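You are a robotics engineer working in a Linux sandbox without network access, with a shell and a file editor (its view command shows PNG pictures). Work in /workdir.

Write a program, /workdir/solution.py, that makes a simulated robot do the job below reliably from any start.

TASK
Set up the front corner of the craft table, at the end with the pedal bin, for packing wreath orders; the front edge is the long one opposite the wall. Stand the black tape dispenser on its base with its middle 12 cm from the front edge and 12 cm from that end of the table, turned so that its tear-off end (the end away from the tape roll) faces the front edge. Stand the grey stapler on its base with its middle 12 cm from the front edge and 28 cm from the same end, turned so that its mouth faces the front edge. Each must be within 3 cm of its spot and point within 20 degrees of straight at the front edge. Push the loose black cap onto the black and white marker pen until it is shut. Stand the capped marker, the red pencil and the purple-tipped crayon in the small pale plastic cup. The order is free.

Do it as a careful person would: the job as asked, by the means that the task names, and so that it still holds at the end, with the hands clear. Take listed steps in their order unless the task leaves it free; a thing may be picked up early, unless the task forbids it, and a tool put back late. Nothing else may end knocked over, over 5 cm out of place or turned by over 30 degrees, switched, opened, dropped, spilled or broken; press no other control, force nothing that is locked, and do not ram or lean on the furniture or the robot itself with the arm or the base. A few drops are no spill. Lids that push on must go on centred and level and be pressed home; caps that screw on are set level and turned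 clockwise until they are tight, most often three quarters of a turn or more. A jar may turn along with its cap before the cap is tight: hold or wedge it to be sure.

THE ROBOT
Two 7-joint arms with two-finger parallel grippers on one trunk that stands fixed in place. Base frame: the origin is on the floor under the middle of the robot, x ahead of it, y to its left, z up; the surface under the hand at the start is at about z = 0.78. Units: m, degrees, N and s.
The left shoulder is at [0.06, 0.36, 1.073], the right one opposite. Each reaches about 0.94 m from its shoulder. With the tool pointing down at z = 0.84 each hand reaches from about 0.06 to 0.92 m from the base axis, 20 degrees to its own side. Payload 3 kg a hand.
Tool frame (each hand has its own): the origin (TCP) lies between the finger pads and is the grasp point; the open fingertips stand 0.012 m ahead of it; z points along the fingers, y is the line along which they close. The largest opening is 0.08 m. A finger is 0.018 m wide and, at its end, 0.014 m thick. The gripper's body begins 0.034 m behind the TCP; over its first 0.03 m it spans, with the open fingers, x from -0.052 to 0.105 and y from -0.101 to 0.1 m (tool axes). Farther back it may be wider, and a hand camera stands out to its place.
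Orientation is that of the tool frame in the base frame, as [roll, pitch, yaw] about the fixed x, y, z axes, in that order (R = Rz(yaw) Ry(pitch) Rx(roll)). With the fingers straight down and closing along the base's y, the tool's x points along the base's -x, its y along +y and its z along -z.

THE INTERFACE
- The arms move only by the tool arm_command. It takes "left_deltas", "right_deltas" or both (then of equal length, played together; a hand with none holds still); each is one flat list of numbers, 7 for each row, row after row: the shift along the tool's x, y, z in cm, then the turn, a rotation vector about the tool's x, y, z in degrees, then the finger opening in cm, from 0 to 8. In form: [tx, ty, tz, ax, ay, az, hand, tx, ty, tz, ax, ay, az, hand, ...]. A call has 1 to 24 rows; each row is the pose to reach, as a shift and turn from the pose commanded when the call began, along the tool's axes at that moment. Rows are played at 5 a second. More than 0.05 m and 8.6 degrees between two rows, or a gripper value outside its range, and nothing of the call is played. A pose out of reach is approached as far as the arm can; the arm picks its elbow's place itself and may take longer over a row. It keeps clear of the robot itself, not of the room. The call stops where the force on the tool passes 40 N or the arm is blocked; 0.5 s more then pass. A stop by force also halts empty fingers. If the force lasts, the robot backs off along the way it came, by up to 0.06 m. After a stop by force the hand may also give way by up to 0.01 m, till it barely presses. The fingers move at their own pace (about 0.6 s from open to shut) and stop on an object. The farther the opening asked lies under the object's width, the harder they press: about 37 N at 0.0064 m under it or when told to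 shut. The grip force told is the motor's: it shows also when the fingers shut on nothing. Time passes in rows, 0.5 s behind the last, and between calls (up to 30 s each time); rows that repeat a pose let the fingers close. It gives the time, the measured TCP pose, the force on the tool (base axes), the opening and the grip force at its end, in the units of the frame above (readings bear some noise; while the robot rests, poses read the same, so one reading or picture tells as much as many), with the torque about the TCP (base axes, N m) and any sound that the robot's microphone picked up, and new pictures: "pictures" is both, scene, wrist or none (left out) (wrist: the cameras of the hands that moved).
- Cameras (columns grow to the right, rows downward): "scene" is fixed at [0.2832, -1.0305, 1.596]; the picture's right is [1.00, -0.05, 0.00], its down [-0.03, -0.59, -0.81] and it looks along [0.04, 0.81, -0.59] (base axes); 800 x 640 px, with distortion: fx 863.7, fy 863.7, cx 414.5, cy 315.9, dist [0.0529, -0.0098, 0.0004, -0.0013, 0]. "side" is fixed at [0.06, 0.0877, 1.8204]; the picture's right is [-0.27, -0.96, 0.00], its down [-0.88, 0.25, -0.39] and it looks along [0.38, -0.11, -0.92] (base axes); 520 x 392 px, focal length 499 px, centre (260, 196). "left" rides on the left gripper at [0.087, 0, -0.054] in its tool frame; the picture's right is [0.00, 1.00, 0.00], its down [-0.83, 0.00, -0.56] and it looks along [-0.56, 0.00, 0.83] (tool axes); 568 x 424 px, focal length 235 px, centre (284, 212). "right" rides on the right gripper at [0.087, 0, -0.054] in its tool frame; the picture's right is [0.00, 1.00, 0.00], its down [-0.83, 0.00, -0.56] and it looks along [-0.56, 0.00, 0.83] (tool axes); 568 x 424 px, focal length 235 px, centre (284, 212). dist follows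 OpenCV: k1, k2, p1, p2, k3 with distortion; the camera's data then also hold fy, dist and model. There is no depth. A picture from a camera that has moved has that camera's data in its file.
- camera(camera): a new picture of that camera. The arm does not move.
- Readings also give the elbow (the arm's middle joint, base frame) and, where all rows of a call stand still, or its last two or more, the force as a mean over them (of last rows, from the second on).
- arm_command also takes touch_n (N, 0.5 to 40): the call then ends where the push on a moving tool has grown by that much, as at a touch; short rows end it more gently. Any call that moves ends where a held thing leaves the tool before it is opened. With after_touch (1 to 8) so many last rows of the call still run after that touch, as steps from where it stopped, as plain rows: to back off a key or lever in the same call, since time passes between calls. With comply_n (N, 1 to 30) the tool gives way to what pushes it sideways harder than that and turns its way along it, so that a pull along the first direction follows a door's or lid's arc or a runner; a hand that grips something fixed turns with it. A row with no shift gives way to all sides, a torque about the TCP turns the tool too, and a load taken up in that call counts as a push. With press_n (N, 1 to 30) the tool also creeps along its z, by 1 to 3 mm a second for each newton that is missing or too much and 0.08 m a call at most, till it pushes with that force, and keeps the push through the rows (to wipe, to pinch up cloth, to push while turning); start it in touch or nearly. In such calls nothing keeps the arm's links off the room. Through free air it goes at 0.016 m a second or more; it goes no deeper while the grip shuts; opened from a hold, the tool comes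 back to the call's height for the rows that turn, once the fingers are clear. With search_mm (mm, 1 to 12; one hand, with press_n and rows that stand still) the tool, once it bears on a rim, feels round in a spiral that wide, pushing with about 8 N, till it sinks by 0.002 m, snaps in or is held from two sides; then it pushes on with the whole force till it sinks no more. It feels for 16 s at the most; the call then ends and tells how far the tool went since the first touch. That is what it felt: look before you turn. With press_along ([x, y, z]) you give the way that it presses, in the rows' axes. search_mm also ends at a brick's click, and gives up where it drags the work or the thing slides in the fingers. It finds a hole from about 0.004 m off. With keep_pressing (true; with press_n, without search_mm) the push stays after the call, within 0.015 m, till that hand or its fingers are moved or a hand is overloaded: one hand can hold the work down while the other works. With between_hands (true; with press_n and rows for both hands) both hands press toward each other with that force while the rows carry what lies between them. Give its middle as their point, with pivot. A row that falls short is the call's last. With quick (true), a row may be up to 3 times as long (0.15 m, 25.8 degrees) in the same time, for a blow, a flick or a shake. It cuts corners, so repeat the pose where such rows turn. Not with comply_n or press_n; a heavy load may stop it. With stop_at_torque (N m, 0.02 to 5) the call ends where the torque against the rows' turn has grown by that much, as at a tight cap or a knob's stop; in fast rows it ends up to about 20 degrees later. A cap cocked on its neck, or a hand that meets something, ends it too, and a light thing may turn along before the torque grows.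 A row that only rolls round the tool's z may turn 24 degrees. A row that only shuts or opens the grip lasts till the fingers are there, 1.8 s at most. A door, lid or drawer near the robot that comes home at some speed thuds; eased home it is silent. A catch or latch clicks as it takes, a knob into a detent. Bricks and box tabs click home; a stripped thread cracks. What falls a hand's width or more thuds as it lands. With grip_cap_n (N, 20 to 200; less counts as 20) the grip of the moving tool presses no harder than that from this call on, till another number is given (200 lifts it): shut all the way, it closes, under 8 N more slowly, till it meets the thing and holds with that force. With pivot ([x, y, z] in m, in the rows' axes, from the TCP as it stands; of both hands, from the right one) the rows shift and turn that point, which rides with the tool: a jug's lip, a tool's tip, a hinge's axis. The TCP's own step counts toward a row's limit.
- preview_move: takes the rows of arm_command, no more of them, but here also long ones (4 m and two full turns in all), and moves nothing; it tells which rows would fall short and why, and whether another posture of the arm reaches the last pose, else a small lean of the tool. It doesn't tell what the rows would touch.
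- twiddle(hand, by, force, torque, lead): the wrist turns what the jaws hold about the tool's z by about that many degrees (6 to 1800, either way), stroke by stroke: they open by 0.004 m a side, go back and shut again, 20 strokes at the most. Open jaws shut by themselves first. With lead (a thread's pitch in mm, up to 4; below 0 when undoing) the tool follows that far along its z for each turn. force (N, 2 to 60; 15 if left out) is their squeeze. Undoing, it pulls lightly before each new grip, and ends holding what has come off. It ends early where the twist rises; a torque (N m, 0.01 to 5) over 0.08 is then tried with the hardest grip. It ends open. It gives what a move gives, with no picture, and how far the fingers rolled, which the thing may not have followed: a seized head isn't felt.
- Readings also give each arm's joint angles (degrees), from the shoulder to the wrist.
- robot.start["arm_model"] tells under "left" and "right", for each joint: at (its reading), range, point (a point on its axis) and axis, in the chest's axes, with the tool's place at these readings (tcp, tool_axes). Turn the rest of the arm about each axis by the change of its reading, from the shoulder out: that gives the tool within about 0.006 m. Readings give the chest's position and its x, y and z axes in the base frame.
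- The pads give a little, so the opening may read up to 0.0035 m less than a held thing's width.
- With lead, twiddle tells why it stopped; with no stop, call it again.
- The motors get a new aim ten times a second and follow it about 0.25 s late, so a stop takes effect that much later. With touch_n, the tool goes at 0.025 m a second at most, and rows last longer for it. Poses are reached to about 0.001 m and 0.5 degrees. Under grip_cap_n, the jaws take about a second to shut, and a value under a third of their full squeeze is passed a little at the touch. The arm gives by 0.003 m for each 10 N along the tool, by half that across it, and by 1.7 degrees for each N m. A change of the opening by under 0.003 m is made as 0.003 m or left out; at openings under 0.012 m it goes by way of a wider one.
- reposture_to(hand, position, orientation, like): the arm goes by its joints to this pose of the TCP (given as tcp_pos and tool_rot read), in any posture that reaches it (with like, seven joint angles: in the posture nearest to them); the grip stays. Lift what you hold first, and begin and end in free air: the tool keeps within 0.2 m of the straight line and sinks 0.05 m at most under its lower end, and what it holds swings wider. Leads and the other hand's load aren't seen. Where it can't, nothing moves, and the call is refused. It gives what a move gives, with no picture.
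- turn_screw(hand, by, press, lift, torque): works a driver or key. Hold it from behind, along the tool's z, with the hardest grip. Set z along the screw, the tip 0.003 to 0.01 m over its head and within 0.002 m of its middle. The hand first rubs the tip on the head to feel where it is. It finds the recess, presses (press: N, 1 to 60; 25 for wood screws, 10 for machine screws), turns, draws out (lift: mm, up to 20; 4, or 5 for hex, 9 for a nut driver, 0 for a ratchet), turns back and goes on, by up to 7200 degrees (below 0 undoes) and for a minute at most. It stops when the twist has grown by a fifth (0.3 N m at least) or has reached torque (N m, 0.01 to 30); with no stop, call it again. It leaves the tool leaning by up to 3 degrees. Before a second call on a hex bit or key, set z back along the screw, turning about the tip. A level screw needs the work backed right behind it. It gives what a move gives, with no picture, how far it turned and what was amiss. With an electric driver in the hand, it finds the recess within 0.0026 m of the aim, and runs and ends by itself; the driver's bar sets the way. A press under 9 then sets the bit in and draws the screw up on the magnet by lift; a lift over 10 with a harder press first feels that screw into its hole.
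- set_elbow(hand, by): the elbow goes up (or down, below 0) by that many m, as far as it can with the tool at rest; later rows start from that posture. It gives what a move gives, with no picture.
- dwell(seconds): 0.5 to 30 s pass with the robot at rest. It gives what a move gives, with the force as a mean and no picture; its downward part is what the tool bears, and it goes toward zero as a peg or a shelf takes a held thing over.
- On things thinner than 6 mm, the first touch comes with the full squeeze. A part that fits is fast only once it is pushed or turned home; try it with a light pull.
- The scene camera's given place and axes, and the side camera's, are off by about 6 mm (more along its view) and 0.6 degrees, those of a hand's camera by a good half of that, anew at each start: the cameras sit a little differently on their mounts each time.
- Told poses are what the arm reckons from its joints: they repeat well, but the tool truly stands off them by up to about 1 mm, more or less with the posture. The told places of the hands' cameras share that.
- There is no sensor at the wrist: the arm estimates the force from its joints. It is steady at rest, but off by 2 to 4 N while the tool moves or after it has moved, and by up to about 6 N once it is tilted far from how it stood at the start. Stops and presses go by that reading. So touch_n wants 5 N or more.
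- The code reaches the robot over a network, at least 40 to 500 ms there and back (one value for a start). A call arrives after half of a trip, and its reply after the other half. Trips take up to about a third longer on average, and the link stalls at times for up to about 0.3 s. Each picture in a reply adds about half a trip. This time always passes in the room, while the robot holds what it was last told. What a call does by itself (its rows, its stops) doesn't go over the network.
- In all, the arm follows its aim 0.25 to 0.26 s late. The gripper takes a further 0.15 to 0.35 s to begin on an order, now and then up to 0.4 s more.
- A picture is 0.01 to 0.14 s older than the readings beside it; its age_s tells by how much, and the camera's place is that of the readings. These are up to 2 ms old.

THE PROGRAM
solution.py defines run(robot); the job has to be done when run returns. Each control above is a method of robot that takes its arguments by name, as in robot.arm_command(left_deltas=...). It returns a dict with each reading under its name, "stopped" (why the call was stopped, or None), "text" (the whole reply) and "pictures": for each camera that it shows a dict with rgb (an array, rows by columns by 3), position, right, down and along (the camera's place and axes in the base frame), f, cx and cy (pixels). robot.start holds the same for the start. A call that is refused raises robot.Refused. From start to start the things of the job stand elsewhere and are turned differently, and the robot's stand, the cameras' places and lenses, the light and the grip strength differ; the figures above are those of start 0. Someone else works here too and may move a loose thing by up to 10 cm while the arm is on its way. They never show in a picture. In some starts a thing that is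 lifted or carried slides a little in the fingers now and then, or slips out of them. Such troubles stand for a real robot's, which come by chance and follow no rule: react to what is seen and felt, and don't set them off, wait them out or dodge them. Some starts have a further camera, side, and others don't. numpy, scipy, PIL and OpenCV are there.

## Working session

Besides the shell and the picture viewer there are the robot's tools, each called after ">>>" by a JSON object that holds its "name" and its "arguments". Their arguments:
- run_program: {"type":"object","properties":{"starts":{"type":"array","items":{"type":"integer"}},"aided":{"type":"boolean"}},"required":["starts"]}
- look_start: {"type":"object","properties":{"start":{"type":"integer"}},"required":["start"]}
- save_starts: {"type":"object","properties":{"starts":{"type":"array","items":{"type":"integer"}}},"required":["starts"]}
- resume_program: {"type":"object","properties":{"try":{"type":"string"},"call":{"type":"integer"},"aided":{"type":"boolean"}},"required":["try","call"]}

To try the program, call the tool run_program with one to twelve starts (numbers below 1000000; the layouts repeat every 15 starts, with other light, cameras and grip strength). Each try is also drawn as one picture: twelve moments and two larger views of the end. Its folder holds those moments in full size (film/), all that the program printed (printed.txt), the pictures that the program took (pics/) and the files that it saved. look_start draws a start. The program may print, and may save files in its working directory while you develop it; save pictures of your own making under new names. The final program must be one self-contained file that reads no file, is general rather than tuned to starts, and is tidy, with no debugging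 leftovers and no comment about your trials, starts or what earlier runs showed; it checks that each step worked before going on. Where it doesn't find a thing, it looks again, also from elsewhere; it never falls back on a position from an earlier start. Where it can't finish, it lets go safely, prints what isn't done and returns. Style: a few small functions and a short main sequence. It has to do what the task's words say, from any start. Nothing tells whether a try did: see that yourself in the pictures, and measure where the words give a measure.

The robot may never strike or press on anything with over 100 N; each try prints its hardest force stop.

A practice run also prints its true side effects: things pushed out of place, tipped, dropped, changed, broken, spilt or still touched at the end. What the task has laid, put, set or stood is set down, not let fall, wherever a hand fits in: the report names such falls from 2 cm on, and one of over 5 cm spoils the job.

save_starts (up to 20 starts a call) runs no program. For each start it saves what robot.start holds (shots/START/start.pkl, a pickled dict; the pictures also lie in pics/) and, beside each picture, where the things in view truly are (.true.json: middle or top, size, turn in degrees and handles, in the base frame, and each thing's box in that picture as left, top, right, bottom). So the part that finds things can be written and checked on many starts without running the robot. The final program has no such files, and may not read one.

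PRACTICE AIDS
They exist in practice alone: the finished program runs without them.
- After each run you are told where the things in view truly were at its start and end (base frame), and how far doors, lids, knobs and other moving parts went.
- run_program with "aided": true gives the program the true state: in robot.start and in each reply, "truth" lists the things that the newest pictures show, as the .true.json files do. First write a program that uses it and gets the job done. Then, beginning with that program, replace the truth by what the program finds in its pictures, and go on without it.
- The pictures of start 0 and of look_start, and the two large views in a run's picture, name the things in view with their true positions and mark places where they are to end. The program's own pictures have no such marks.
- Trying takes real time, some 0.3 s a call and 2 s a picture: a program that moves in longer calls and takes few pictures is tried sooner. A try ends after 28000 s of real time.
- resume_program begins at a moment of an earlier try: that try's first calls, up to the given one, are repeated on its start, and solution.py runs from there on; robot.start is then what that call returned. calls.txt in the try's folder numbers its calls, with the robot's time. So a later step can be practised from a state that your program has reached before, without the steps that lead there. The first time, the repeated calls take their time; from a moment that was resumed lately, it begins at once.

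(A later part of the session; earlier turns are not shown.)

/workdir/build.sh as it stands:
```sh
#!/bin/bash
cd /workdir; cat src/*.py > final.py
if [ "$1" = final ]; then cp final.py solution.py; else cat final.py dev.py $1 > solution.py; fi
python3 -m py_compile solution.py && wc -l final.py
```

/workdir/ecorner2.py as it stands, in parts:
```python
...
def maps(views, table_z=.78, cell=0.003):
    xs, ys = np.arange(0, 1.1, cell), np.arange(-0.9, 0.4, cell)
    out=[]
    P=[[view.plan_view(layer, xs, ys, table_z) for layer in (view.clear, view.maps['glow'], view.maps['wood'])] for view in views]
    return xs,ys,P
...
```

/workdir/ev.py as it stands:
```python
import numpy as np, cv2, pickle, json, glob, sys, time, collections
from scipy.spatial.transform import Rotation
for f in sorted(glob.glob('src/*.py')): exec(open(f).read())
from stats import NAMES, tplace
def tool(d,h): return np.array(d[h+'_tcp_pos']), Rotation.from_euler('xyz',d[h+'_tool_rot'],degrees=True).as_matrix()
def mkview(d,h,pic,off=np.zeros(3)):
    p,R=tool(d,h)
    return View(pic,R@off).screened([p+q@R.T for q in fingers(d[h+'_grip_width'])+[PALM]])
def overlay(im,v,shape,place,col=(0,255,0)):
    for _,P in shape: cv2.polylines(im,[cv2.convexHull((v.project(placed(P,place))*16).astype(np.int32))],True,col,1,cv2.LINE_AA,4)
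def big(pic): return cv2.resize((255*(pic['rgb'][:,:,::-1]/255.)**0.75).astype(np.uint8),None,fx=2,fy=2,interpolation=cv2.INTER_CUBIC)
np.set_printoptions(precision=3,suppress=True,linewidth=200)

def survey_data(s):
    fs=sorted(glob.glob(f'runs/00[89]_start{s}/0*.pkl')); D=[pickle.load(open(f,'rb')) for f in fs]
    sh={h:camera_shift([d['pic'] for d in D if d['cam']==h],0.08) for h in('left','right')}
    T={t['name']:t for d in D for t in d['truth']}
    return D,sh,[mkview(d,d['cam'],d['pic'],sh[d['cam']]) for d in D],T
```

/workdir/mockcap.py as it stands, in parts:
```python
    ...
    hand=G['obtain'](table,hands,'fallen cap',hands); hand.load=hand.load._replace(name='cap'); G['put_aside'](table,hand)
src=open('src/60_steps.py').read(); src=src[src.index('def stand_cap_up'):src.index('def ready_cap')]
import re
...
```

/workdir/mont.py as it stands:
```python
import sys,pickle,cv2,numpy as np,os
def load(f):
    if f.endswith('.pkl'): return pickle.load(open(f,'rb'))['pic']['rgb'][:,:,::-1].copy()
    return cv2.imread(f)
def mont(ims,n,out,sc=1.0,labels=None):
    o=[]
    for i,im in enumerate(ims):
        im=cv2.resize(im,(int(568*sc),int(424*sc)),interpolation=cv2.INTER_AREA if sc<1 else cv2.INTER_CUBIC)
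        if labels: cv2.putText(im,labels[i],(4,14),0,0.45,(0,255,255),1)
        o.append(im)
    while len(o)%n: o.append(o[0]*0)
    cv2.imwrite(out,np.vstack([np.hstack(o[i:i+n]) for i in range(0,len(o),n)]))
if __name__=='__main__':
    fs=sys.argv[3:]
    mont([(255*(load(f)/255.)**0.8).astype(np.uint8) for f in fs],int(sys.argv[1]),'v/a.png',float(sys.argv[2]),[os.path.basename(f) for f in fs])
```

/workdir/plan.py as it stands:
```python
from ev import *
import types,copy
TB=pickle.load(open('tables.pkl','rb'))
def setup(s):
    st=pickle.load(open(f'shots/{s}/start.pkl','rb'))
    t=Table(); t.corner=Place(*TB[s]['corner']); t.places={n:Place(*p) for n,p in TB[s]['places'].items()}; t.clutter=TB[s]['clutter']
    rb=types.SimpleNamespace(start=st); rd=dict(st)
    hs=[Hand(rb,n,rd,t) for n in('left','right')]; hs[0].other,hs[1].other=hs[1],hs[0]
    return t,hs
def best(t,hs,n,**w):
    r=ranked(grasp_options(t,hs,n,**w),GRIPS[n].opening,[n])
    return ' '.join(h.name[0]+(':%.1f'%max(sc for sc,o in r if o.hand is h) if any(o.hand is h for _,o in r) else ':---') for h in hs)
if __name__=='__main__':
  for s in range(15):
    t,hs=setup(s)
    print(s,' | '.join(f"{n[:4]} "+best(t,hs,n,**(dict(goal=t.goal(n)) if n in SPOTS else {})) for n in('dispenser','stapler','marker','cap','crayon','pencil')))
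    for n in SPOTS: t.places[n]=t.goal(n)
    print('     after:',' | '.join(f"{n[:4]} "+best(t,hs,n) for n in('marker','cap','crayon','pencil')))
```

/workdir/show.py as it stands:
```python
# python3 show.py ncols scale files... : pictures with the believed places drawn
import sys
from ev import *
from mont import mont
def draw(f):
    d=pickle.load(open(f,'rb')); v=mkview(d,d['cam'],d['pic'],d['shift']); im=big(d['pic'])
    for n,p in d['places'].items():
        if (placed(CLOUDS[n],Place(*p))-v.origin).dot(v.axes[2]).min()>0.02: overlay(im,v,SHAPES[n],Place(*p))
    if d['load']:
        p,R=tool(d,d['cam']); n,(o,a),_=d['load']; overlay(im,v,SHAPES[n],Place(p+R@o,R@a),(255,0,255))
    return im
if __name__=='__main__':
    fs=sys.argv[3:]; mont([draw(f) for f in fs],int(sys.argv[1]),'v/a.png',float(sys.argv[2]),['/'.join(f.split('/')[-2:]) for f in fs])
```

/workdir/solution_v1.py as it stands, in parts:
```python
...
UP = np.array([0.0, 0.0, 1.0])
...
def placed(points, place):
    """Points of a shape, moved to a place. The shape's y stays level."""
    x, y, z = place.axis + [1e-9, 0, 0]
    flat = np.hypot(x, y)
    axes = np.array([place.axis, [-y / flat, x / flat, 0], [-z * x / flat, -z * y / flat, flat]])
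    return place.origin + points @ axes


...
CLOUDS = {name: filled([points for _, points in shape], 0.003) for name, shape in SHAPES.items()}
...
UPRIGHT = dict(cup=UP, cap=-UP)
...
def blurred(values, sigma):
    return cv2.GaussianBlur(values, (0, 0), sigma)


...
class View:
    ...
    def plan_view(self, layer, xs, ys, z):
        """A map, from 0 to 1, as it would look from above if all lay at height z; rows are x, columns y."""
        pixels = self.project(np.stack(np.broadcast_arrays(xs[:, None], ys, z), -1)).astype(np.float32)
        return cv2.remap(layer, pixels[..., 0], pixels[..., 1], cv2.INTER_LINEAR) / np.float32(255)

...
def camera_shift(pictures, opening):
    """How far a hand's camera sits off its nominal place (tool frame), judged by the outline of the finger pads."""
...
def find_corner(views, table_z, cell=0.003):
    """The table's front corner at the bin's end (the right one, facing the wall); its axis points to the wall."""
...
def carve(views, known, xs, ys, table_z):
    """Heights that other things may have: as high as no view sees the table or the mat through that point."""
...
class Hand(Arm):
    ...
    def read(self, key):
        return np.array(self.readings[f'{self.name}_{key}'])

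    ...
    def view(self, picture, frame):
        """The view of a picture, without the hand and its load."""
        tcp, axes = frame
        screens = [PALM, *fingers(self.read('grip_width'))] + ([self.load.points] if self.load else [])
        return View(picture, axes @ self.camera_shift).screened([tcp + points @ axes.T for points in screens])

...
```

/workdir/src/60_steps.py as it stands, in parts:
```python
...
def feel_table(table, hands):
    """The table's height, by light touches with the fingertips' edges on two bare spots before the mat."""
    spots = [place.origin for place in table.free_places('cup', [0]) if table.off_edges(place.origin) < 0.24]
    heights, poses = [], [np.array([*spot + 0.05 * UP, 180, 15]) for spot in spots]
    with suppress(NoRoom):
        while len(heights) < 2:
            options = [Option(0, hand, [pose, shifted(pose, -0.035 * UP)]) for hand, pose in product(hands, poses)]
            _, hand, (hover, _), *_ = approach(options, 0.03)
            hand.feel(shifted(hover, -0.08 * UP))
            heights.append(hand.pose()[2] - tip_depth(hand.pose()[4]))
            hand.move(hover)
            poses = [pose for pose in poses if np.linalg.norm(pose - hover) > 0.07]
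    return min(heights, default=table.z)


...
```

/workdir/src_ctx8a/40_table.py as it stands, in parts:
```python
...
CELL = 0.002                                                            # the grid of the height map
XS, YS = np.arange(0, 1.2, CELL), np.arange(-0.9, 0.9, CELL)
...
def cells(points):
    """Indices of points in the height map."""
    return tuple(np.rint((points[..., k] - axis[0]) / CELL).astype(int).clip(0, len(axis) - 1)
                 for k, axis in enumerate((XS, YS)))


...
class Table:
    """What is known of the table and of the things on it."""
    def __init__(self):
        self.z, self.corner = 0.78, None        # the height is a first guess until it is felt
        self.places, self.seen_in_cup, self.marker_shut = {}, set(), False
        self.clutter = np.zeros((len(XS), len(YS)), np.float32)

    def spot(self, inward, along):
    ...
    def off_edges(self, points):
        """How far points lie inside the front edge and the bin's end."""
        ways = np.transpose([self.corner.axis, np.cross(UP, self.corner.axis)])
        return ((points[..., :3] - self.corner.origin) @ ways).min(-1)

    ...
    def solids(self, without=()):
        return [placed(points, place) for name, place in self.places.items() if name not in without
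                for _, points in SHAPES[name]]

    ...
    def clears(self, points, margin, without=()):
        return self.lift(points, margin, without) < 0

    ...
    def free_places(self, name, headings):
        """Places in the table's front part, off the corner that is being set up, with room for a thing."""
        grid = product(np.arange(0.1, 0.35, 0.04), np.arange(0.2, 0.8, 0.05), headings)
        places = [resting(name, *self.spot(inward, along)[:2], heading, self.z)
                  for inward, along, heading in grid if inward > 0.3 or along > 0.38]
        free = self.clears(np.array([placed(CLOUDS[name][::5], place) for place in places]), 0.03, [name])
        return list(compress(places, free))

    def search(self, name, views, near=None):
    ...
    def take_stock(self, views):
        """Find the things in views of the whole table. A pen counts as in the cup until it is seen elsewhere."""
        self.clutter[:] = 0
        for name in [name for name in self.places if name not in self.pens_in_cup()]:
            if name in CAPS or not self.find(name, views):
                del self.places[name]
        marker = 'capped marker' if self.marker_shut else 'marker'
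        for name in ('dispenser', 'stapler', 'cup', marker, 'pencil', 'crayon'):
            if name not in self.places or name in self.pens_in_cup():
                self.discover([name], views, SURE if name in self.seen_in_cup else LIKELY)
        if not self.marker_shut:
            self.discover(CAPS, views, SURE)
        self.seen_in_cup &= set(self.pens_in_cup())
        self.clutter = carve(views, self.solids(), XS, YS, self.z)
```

```bash
cd /workdir; export OMP_NUM_THREADS=1; (timeout 550 python3 mock.py 0 7 1 0.1 > m1.txt 2>&1 &) ; timeout 550 python3 mock.py 8 14 1 0.1 > m2.txt 2>&1; sleep 20;  timeout 100 python3 mock.py 12 12 0 0; cat m1.txt m2.txt | sed -E 's/ (mark|cap|capp|disp|stap|cray|penc) 0\.[0-9]+//g' | cut -c1-200; ./build.sh
```

```text
12  OK mark 0.09 cap 0.16 capp 0.09 disp 0.03 stap 0.03 cray 0.09 penc 0.09 ['marker'] []
0 marker crayon  OK  []
1 stapler cap  OK  []
2 cup stapler  OK  []
3 cup pencil  OK  []
4 marker crayon  OK  []
5 stapler crayon  OK  []
6 cap pencil  OK  []
7 dispenser crayon  OK  []
8 dispenser marker  OK ['dispenser'] []
9 cap pencil  OK  []
10 pencil cap  OK  []
11 cup stapler  OK  []
12 stapler dispenser  OK ['dispenser', 'marker'] ['capped marker: no hand has room and reach for it @shut_marker/obtain']
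13 stapler dispenser  OK  []
14 dispenser marker  OK  []
1450 final.py
```

>>> {"name": "run_program", "arguments": {"starts": [122,87], "aided": true}}

```text
start 122: the program ran to its end; ended at 599 s after 286 calls; force stops 0; side effects: none; picture: runs/044_start122/film.png
truly, at the start (base frame, m): marker pen middle [0.541, -0.06, 0.789], turned 0.0 degrees; glue stick cup middle [0.635, 0.009, 0.81], turned -163.0 degrees; pencil middle [0.35, 0.03, 0.784], turned -90.0 degrees; crayon middle [0.386, 0.391, 0.784], turned -78.0 degrees; tape dispenser middle [0.499, 0.117, 0.816], turned -120.0 degrees; craft table right corner top [0.43, -0.16, 0.78], turned -90.0 degrees; stapler middle [0.347, 0.24, 0.796], turned -90.0 degrees; bead jar lid middle [0.815, -0.205, 0.859], turned -90.0 degrees; marker pen cap middle [0.54, -0.26, 0.802], turned -90.0 degrees; sponge middle [0.73, -0.29, 0.796]; bead jar middle [0.815, -0.205, 0.821], turned -90.0 degrees; small bowl middle [0.71, -0.13, 0.801], turned -90.0 degrees; stapler arm middle [0.347, 0.239, 0.821], turned to -0.0 degrees (shut 0.0, open 9.0); brush water jar middle [0.87, -0.31, 0.822], turned -90.0 degrees
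truly, at the end (base frame, m): marker pen middle [0.635, -0.007, 0.84], turned -179.0 degrees; glue stick cup middle [0.634, 0.008, 0.81], turned -161.0 degrees; pencil middle [0.649, -0.018, 0.86], turned 94.0 degrees; crayon middle [0.621, 0.017, 0.827], turned 88.0 degrees; tape dispenser middle [0.42, -0.258, 0.816], turned 0.0 degrees; craft table right corner top [0.43, -0.16, 0.78], turned -90.0 degrees; stapler middle [0.42, -0.097, 0.796], turned 0.0 degrees
truly, parts that move: stapler arm turns from 0 (shut) to 9 (open) degrees: -0 at the start, -0 to 0.4 on the way, -0 at the end
Setback: the dispenser slipped out of the fingers
Done: the capped marker is in its place.
Done: the dispenser is in its place.
Done: the stapler is in its place.
Done: the crayon is in its place.
Done: the pencil is in its place.
cpu 140 calls 286 MB 450

start 87: the program ran to its end; ended at 517 s after 237 calls; force stops 0; side effects: none; picture: runs/044_start87/film.png
truly, at the start (base frame, m): marker pen middle [0.691, -0.11, 0.789], turned 0.0 degrees; glue stick cup middle [0.741, 0.017, 0.81], turned 101.0 degrees; pencil middle [0.468, 0.077, 0.784], turned 92.0 degrees; crayon middle [0.637, 0.186, 0.784], turned -40.0 degrees; tape dispenser middle [0.63, 0.0, 0.816], turned -120.0 degrees; craft table right corner top [0.58, -0.21, 0.78], turned -90.0 degrees; stapler middle [0.467, 0.327, 0.796], turned -90.0 degrees; stapler arm middle [0.467, 0.325, 0.821], turned to -0.0 degrees (shut 0.0, open 9.0); marker pen cap middle [0.69, -0.31, 0.802], turned -90.0 degrees
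truly, at the end (base frame, m): marker pen middle [0.737, 0.002, 0.84], turned -176.0 degrees; glue stick cup middle [0.741, 0.016, 0.81], turned 101.0 degrees; pencil middle [0.725, 0.011, 0.87], turned 153.0 degrees; crayon middle [0.749, 0.027, 0.824], turned -70.0 degrees; tape dispenser middle [0.567, -0.31, 0.816], turned 0.0 degrees; craft table right corner top [0.58, -0.21, 0.78], turned -90.0 degrees; stapler middle [0.569, -0.149, 0.796], turned 0.0 degrees
truly, parts that move: stapler arm turns from 0 (shut) to 9 (open) degrees: -0 at the start, -0 to -0 on the way, -0 at the end
Done: the capped marker is in its place.
Done: the dispenser is in its place.
Done: the stapler is in its place.
Done: the crayon is in its place.
Done: the pencil is in its place.
cpu 90 calls 236 MB 428
```

```bash
cd /workdir; grep -E "camera|find (cap|stapler|disp|cray|pen)|check|SETB|HEARD" runs/044_start122/log.txt | sed -E 's/ +/ /g' | cut -c1-120 | head -24
```

```text
[11] camera [-0.462 -3.64 -0.459]
[22] camera [-7.524 3.76 17.229]
[51] find cap True 0.89 err mm [-0.7, 0.3, 0.7] az 0 tilt 0 true -90.0 0
[59] check cap before [ 0.3 15.3] 90.1 after [ 1.5 15.4] 94.9 tilt 50 true [-0.3 15.1] 45
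[61] check marker before [9.7 5. ] -0.1 after [7.3 5.1] 7.8 tilt 53 true [6.2 4.4] 54
[66] HEARD snap
[69] check capped marker before [-2.9 67.7] -85.1 after [-6.2 67.9] -85.1 tilt 45 true [-5. 66.5] 45
[75] check capped marker before [-6.2 67.9] -85.1 after [-7. 68.7] -85.1 tilt 12 true [-5.6 67. ] 12
[94] find dispenser True 0.76 err mm [-0.9, 0.5, -35.8] az 54 tilt 90 true -125.0 0
[97] find dispenser True 0.78 err mm [-0.3, 0.4, -35.8] az 55 tilt 90 true -125.0 0
[104] SETBACK the dispenser slipped out of the fingers
[137] find dispenser True 0.8 err mm [-0.9, 1.6, -35.8] az 32 tilt 90 true -147.0 0
[140] find dispenser True 0.8 err mm [-0.4, 0.8, -35.8] az 33 tilt 90 true -147.0 0
[152] find dispenser True 0.87 err mm [-1.2, 0.2, -35.8] az 180 tilt 90 true 0.0 0
[157] find dispenser True 0.72 err mm [-1.7, 0.6, -35.8] az -179 tilt 90 true 0.0 0
[164] find stapler True 0.63 err mm [1.0, 2.9, -15.8] az 90 tilt 90 true -90.0 0
[171] find stapler True 0.65 err mm [-0.9, -0.6, -15.8] az 90 tilt 90 true -90.0 0
[182] find stapler True 0.7 err mm [0.5, 0.3, -15.8] az -180 tilt 90 true 0.0 0
[185] find stapler True 0.65 err mm [-0.8, 4.1, -15.8] az -176 tilt 90 true 0.0 0
[190] find crayon True 0.81 err mm [-0.9, 0.2, 0.2] az -78 tilt 90 true -78.0 0
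[221] find pencil True 0.79 err mm [0.7, -5.3, -0.1] az -90 tilt 90 true -90.0 0
```

>>> {"name": "resume_program", "arguments": {"try": "042_start122", "call": 134, "aided": true}}

```text
start 122: the program ran to its end; ended at 839 s after 267 calls; force stops 0; side effects: none; picture: runs/045_start122/film.png
truly, at the start (base frame, m): marker pen middle [0.541, -0.06, 0.789], turned 0.0 degrees; glue stick cup middle [0.635, 0.009, 0.81], turned -163.0 degrees; pencil middle [0.35, 0.03, 0.784], turned -90.0 degrees; crayon middle [0.386, 0.391, 0.784], turned -78.0 degrees; tape dispenser middle [0.499, 0.117, 0.816], turned -120.0 degrees; craft table right corner top [0.43, -0.16, 0.78], turned -90.0 degrees; stapler middle [0.347, 0.24, 0.796], turned -90.0 degrees; bead jar lid middle [0.815, -0.205, 0.859], turned -90.0 degrees; marker pen cap middle [0.54, -0.26, 0.802], turned -90.0 degrees; sponge middle [0.73, -0.29, 0.796]; bead jar middle [0.815, -0.205, 0.821], turned -90.0 degrees; small bowl middle [0.71, -0.13, 0.801], turned -90.0 degrees; stapler arm middle [0.347, 0.239, 0.821], turned to -0.0 degrees (shut 0.0, open 9.0); brush water jar middle [0.87, -0.31, 0.822], turned -90.0 degrees
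truly, at the end (base frame, m): marker pen middle [0.638, -0.006, 0.84], turned -177.0 degrees; glue stick cup middle [0.635, 0.008, 0.81], turned -163.0 degrees; pencil middle [0.628, -0.022, 0.859], turned 100.0 degrees; crayon middle [0.64, 0.026, 0.829], turned 137.0 degrees; tape dispenser middle [0.42, -0.258, 0.816], turned 0.0 degrees; craft table right corner top [0.43, -0.16, 0.78], turned -90.0 degrees; stapler middle [0.42, -0.098, 0.796], turned 0.0 degrees
truly, parts that move: stapler arm turns from 0 (shut) to 9 (open) degrees: -0 at the start, -0 to 0.1 on the way, -0 at the end
Done: the capped marker is in its place.
Done: the dispenser is in its place.
Done: the stapler is in its place.
Done: the crayon is in its place.
Done: the pencil is in its place.
cpu 126 calls 267 MB 425
```

>>> {"name": "resume_program", "arguments": {"try": "042_start122", "call": 78, "aided": true}}

```text
start 122: the program ran to its end; ended at 938 s after 417 calls; force stops 0; side effects: none; picture: runs/046_start122/film.png
truly, at the start (base frame, m): marker pen middle [0.541, -0.06, 0.789], turned 0.0 degrees; glue stick cup middle [0.635, 0.009, 0.81], turned -163.0 degrees; pencil middle [0.35, 0.03, 0.784], turned -90.0 degrees; crayon middle [0.386, 0.391, 0.784], turned -78.0 degrees; tape dispenser middle [0.499, 0.117, 0.816], turned -120.0 degrees; craft table right corner top [0.43, -0.16, 0.78], turned -90.0 degrees; stapler middle [0.347, 0.24, 0.796], turned -90.0 degrees; bead jar lid middle [0.815, -0.205, 0.859], turned -90.0 degrees; marker pen cap middle [0.54, -0.26, 0.802], turned -90.0 degrees; sponge middle [0.73, -0.29, 0.796]; bead jar middle [0.815, -0.205, 0.821], turned -90.0 degrees; small bowl middle [0.71,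 -0.13, 0.801], turned -90.0 degrees; stapler arm middle [0.347, 0.239, 0.821], turned to -0.0 degrees (shut 0.0, open 9.0); brush water jar middle [0.87, -0.31, 0.822], turned -90.0 degrees
truly, at the end (base frame, m): marker pen middle [0.387, 0.01, 0.789], turned 0.0 degrees; glue stick cup middle [0.634, 0.01, 0.81], turned -162.0 degrees; pencil middle [0.623, -0.019, 0.855], turned 70.0 degrees; crayon middle [0.643, -0.002, 0.828], turned -49.0 degrees; tape dispenser middle [0.421, -0.259, 0.816], turned 1.0 degrees; craft table right corner top [0.43, -0.16, 0.78], turned -90.0 degrees; stapler middle [0.42, -0.098, 0.796], turned 0.0 degrees
truly, parts that move: stapler arm turns from 0 (shut) to 9 (open) degrees: -0 at the start, -0 to 0.6 on the way, -0 at the end
Setback: the fallen cap is not where it was
Setback: the cap is not to be seen
Setback: the dispenser slipped out of the fingers
Setback: the cap is not to be seen
Setback: the cap is not to be seen
Setback: the cap is not to be seen
Setback: the cap is not to be seen
Not done: the capped marker is not in its place.
Done: the dispenser is in its place.
Done: the stapler is in its place.
Done: the crayon is in its place.
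Done: the pencil is in its place.
cpu 180 calls 417 MB 457
```

```bash
cd /workdir; R=runs/046_start122; grep -E "SETBACK|stand_cap|fallen|truth cap|approach|feel |grip" $R/log.txt | sed -E 's/ +/ /g' | cut -c1-250 | head -14;  export OMP_NUM_THREADS=1; ls $R/*.pkl | sed -n 4,14p | xargs -n1 basename | tr '\n' ' '; python3 show.py 3 0.37 $(ls $R/*.pkl | sed -n '4p;7,8p;11,13p')
```

```text
[14] truth cap [0.35, -0.192, 0.789] -24.0 90 pic 4
[20] stock 0.78 [ 0.3 -0.378 0.78 ] {'dispenser': [0.5, 0.115], 'stapler': [0.347, 0.238], 'cup': [0.636, 0.007], 'marker': [0.388, 0.007], 'pencil': [0.347, 0.024], 'crayon': [0.385, 0.391], 'fallen cap': [0.351, -0.192]}
[24] approach left [ 0.44 0.422 0.83 180. 15. ] j [-19 8 10 149 -6 38 -4]
[27] feel left left mm 44.6 F [ 2.4 -2.7 1.5]
[30] approach left [ 0.52 0.422 0.83 180. 15. ] j [-17 18 10 133 -7 44 -2]
[33] feel left left mm 44.6 F [ 0.9 -1. 0.3]
[34] stock 0.7802 [ 0.3 -0.378 0.78 ] {'dispenser': [0.5, 0.116], 'stapler': [0.345, 0.239], 'cup': [0.636, 0.008], 'marker': [0.388, 0.007], 'pencil': [0.347, 0.025], 'crayon': [0.385, 0.391], 'fallen cap': [0.351, -0.192]}
[34] > stand_cap_up
[39] find fallen cap True 0.86 err mm [1.2, -0.5, 0.2] az 66 tilt 90 true -24.0 90
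[39] > fetch fallen cap
[49] SETBACK no hand has room and reach for it
[49] > fetch fallen cap
[53] approach left [ 0.351 -0.192 0.874 65.703 0. ] j [ 61 28 1 111 -1 41 -51]
[54] find fallen cap True 0.82 err mm [1.4, -0.3, 0.2] az 66 tilt 90 true -24.0 90
004_overview.pkl 005_overview.pkl 006_overview.pkl 007_stand_cap_up.pkl 008_fetch.pkl 009_set_down.pkl 010_fetch.pkl 011_overview.pkl 012_overview.pkl 013_overview.pkl 014_overview.pkl 
```

View /workdir/v/a.png

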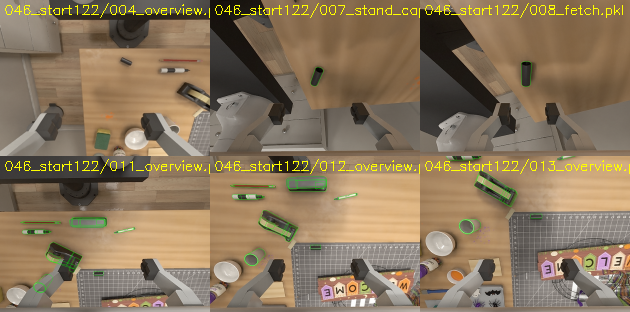

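```bash
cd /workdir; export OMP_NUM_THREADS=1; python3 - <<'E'
p='src/40_table.py'; s=open(p).read()
def sub(a,b):
    global s
    assert s.count(a)==1,a
    s=s.replace(a,b)
sub("        self.clutter = np.zeros((len(XS), len(YS)), np.float32)\n","        self.clutter, self.wood = np.zeros((2, len(XS), len(YS)), np.float32)\n")
sub('''"""Places in the table's front part, off the corner that is being set up, with room for a thing."""''','''"""Places on the bare wood of the table's front, off the corner being set up, with room for a thing."""''')
sub('''        free = self.clears(np.array([placed(CLOUDS[name][::5], place) for place in places]), 0.03, [name])
        return list(compress(places, free))
''','''        clouds = np.array([placed(CLOUDS[name][::5], place) for place in places])
        return list(compress(places, self.clears(clouds, 0.03, [name]) & (self.wood[cells(clouds)].min(1) > 0.8)))
''')
sub('''        self.clutter = carve(views, self.solids(), XS, YS, self.z)
''','''        self.clutter = carve(views, self.solids(), XS, YS, self.z)
        wood = np.max([view.plan_view(view.maps['wood'] & view.clear, XS, YS, self.z) for view in views], 0)
        self.wood = blurred(np.float32(wood > 0.5), 0.024 / CELL)
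''')
open(p,'w').write(s)
p='src/60_steps.py'; s=open(p).read()
sub('''on two bare spots before the mat."""
    spots = [place.origin for place in table.free_places('cup', [0]) if table.off_edges(place.origin) < 0.24]
    heights, poses = [], [np.array([*spot + 0.05 * UP, 180, 15]) for spot in spots]
''','''on two bare spots."""
    heights, poses = [], [np.array([*spot + 0.05 * UP, 180, 15]) for spot, _ in table.free_places('cup', [0])]
''')
open(p,'w').write(s)
E
cat > ewoodmap.py <<'E'
from ev import *
import os
runs=sorted(glob.glob('runs/032_*')+glob.glob('runs/039_*')+glob.glob('runs/040_*'))[int(sys.argv[1])::2]; W={}
for d in runs:
    D=[pickle.load(open(f,'rb')) for f in sorted(glob.glob(d+'/0*.pkl'))[:7]]; last=D[6]; D=D[:6]
    sh={h:camera_shift([x['pic'] for x in D if x['cam']==h],0.08) for h in('left','right')}
    V=[mkview(x,x['cam'],x['pic'],sh[x['cam']]) for x in D]; t=Table(); t.corner=find_corner(V,.78); t.take_stock(V); s=int(d.split('start')[1]); W[s%15]=t.wood.astype(np.float16)
    F={n:t.free_places(n,(90,270,0,180) if n not in UPRIGHT else (0,)) for n in('cup','fallen cap','marker','pencil','dispenser')}
    rel=np.array([p.origin-t.corner.origin for n in F for p in F[n]]); w=t.wood.copy(); t.wood[:]=1
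    print(s,len(t.places),[len(v) for v in F.values()],'without map',[len(t.free_places(n,(90,270,0,180) if n not in UPRIGHT else (0,))) for n in F],'max inward at along>.48:',rel[rel[:,1]>.48,0].max().round(2),flush=True)
pickle.dump(W,open(f'wood{sys.argv[1]}.pkl','wb'))
E
(timeout 560 python3 ewoodmap.py 0 > m1.txt 2>&1 &) ; timeout 560 python3 ewoodmap.py 1 > m2.txt 2>&1; sleep 12; cat m1.txt m2.txt | cut -c1-130
```

```text
2014 7 [10, 47, 26, 28, 6] without map [23, 91, 61, 50, 30] max inward at along>.48: 0.14
2047 7 [13, 79, 48, 36, 12] without map [26, 135, 101, 90, 77] max inward at along>.48: 0.34
2053 7 [21, 72, 46, 44, 32] without map [24, 95, 63, 58, 50] max inward at along>.48: 0.34
2068 7 [20, 77, 49, 44, 32] without map [28, 108, 70, 66, 56] max inward at along>.48: 0.34
2083 7 [19, 76, 47, 42, 38] without map [25, 108, 69, 66, 56] max inward at along>.48: 0.34
2093 7 [14, 57, 40, 15, 14] without map [27, 103, 71, 47, 59] max inward at along>.48: 0.22
69 7 [14, 80, 53, 26, 18] without map [31, 150, 111, 82, 128] max inward at along>.48: 0.34
71 7 [13, 67, 34, 34, 12] without map [27, 118, 77, 79, 95] max inward at along>.48: 0.34
73 7 [20, 75, 48, 44, 32] without map [25, 98, 65, 58, 50] max inward at along>.48: 0.34
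72 7 [17, 82, 44, 35, 20] without map [38, 147, 102, 86, 81] max inward at along>.48: 0.26
76 7 [11, 68, 41, 26, 8] without map [27, 127, 91, 82, 76] max inward at along>.48: 0.34
78 7 [13, 70, 38, 24, 8] without map [33, 134, 96, 82, 78] max inward at along>.48: 0.34
80 7 [12, 67, 45, 20, 14] without map [28, 129, 98, 82, 68] max inward at along>.48: 0.34
82 7 [13, 80, 41, 35, 12] without map [26, 138, 103, 87, 79] max inward at along>.48: 0.34
2025 7 [9, 61, 26, 21, 4] without map [32, 134, 100, 64, 66] max inward at along>.48: 0.34
2052 7 [18, 83, 49, 40, 16] without map [38, 147, 105, 82, 70] max inward at along>.48: 0.26
2057 7 [12, 73, 37, 32, 14] without map [33, 139, 103, 88, 132] max inward at along>.48: 0.34
2079 7 [16, 85, 44, 19, 10] without map [33, 157, 111, 79, 139] max inward at along>.48: 0.34
2089 7 [11, 46, 25, 27, 0] without map [24, 96, 63, 49, 14] max inward at along>.48: 0.14
66 7 [13, 78, 48, 22, 18] without map [34, 156, 132, 104, 127] max inward at along>.48: 0.34
70 7 [20, 95, 57, 47, 34] without map [39, 170, 140, 125, 140] max inward at along>.48: 0.34
72 7 [17, 77, 44, 26, 16] without map [38, 143, 104, 88, 78] max inward at along>.48: 0.22
74 7 [17, 81, 42, 30, 28] without map [37, 145, 103, 86, 150] max inward at along>.48: 0.34
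75 7 [11, 63, 26, 16, 12] without map [33, 134, 101, 74, 72] max inward at along>.48: 0.34
77 7 [13, 71, 37, 34, 14] without map [34, 137, 101, 92, 132] max inward at along>.48: 0.34
79 7 [11, 46, 27, 26, 6] without map [24, 93, 63, 48, 22] max inward at along>.48: 0.14
81 7 [13, 82, 50, 25, 14] without map [34, 158, 132, 104, 126] max inward at along>.48: 0.34
83 7 [11, 57, 34, 16, 14] without map [27, 103, 64, 49, 60] max inward at along>.48: 0.22
```

```bash
cd /workdir; ls; ls src; wc -l src/*
```

```text
__pycache__
build.sh
cal.py
corners.pkl
data.py
dbg.py
dbg2.py
dev.py
dev_inhand.py
dev_mat.py
dev_short.py
e0.txt
e1.py
e1.txt
e10.py
e2.py
e3.py
e4.py
e5.py
e6.py
e7.py
e8.py
e9.py
ec.py
ec2.py
ec3.py
ec4.py
ec66.py
ecal.py
ecal2.py
ecal3.py
ecap.py
ecap2.py
ecorner.py
ecorner2.py
eh.py
eh2.py
eh3.py
eh4.py
emat0.py
endcup.py
epc.py
erod.py
es.py
es2.py
es3.py
es4.py
es5.py
es6.py
eshots.py
est.py
est2.py
estop.py
ev.py
ewood.py
ewood2.py
ewoodmap.py
exp_survey.py
feas.py
final.py
kin.py
lg.sh
lib0.py
lib1.py
m1.txt
m2.txt
maps.py
mock.py
mockcap.py
mont.py
o0.txt
o1.txt
pics
plan.py
prep.py
rect.py
runs
shots
show.py
solution.py
solution_v1.py
src
src_ctx3
src_ctx4
src_ctx5
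src_ctx6
src_ctx8a
src_pretidy
st.py
start0
stats.py
sub.py
t1.py
t2.py
t3.py
t4.py
t5.py
t6.py
tables.pkl
unused.py
v
wood0.pkl
wood1.pkl
x_lying.py
00_head.py
10_shapes.py
20_vision.py
30_reach.py
40_table.py
50_hand.py
60_steps.py
90_main.py
   54 src/00_head.py
  111 src/10_shapes.py
  282 src/20_vision.py
  108 src/30_reach.py
  194 src/40_table.py
  249 src/50_hand.py
  351 src/60_steps.py
  102 src/90_main.py
 1451 total
```

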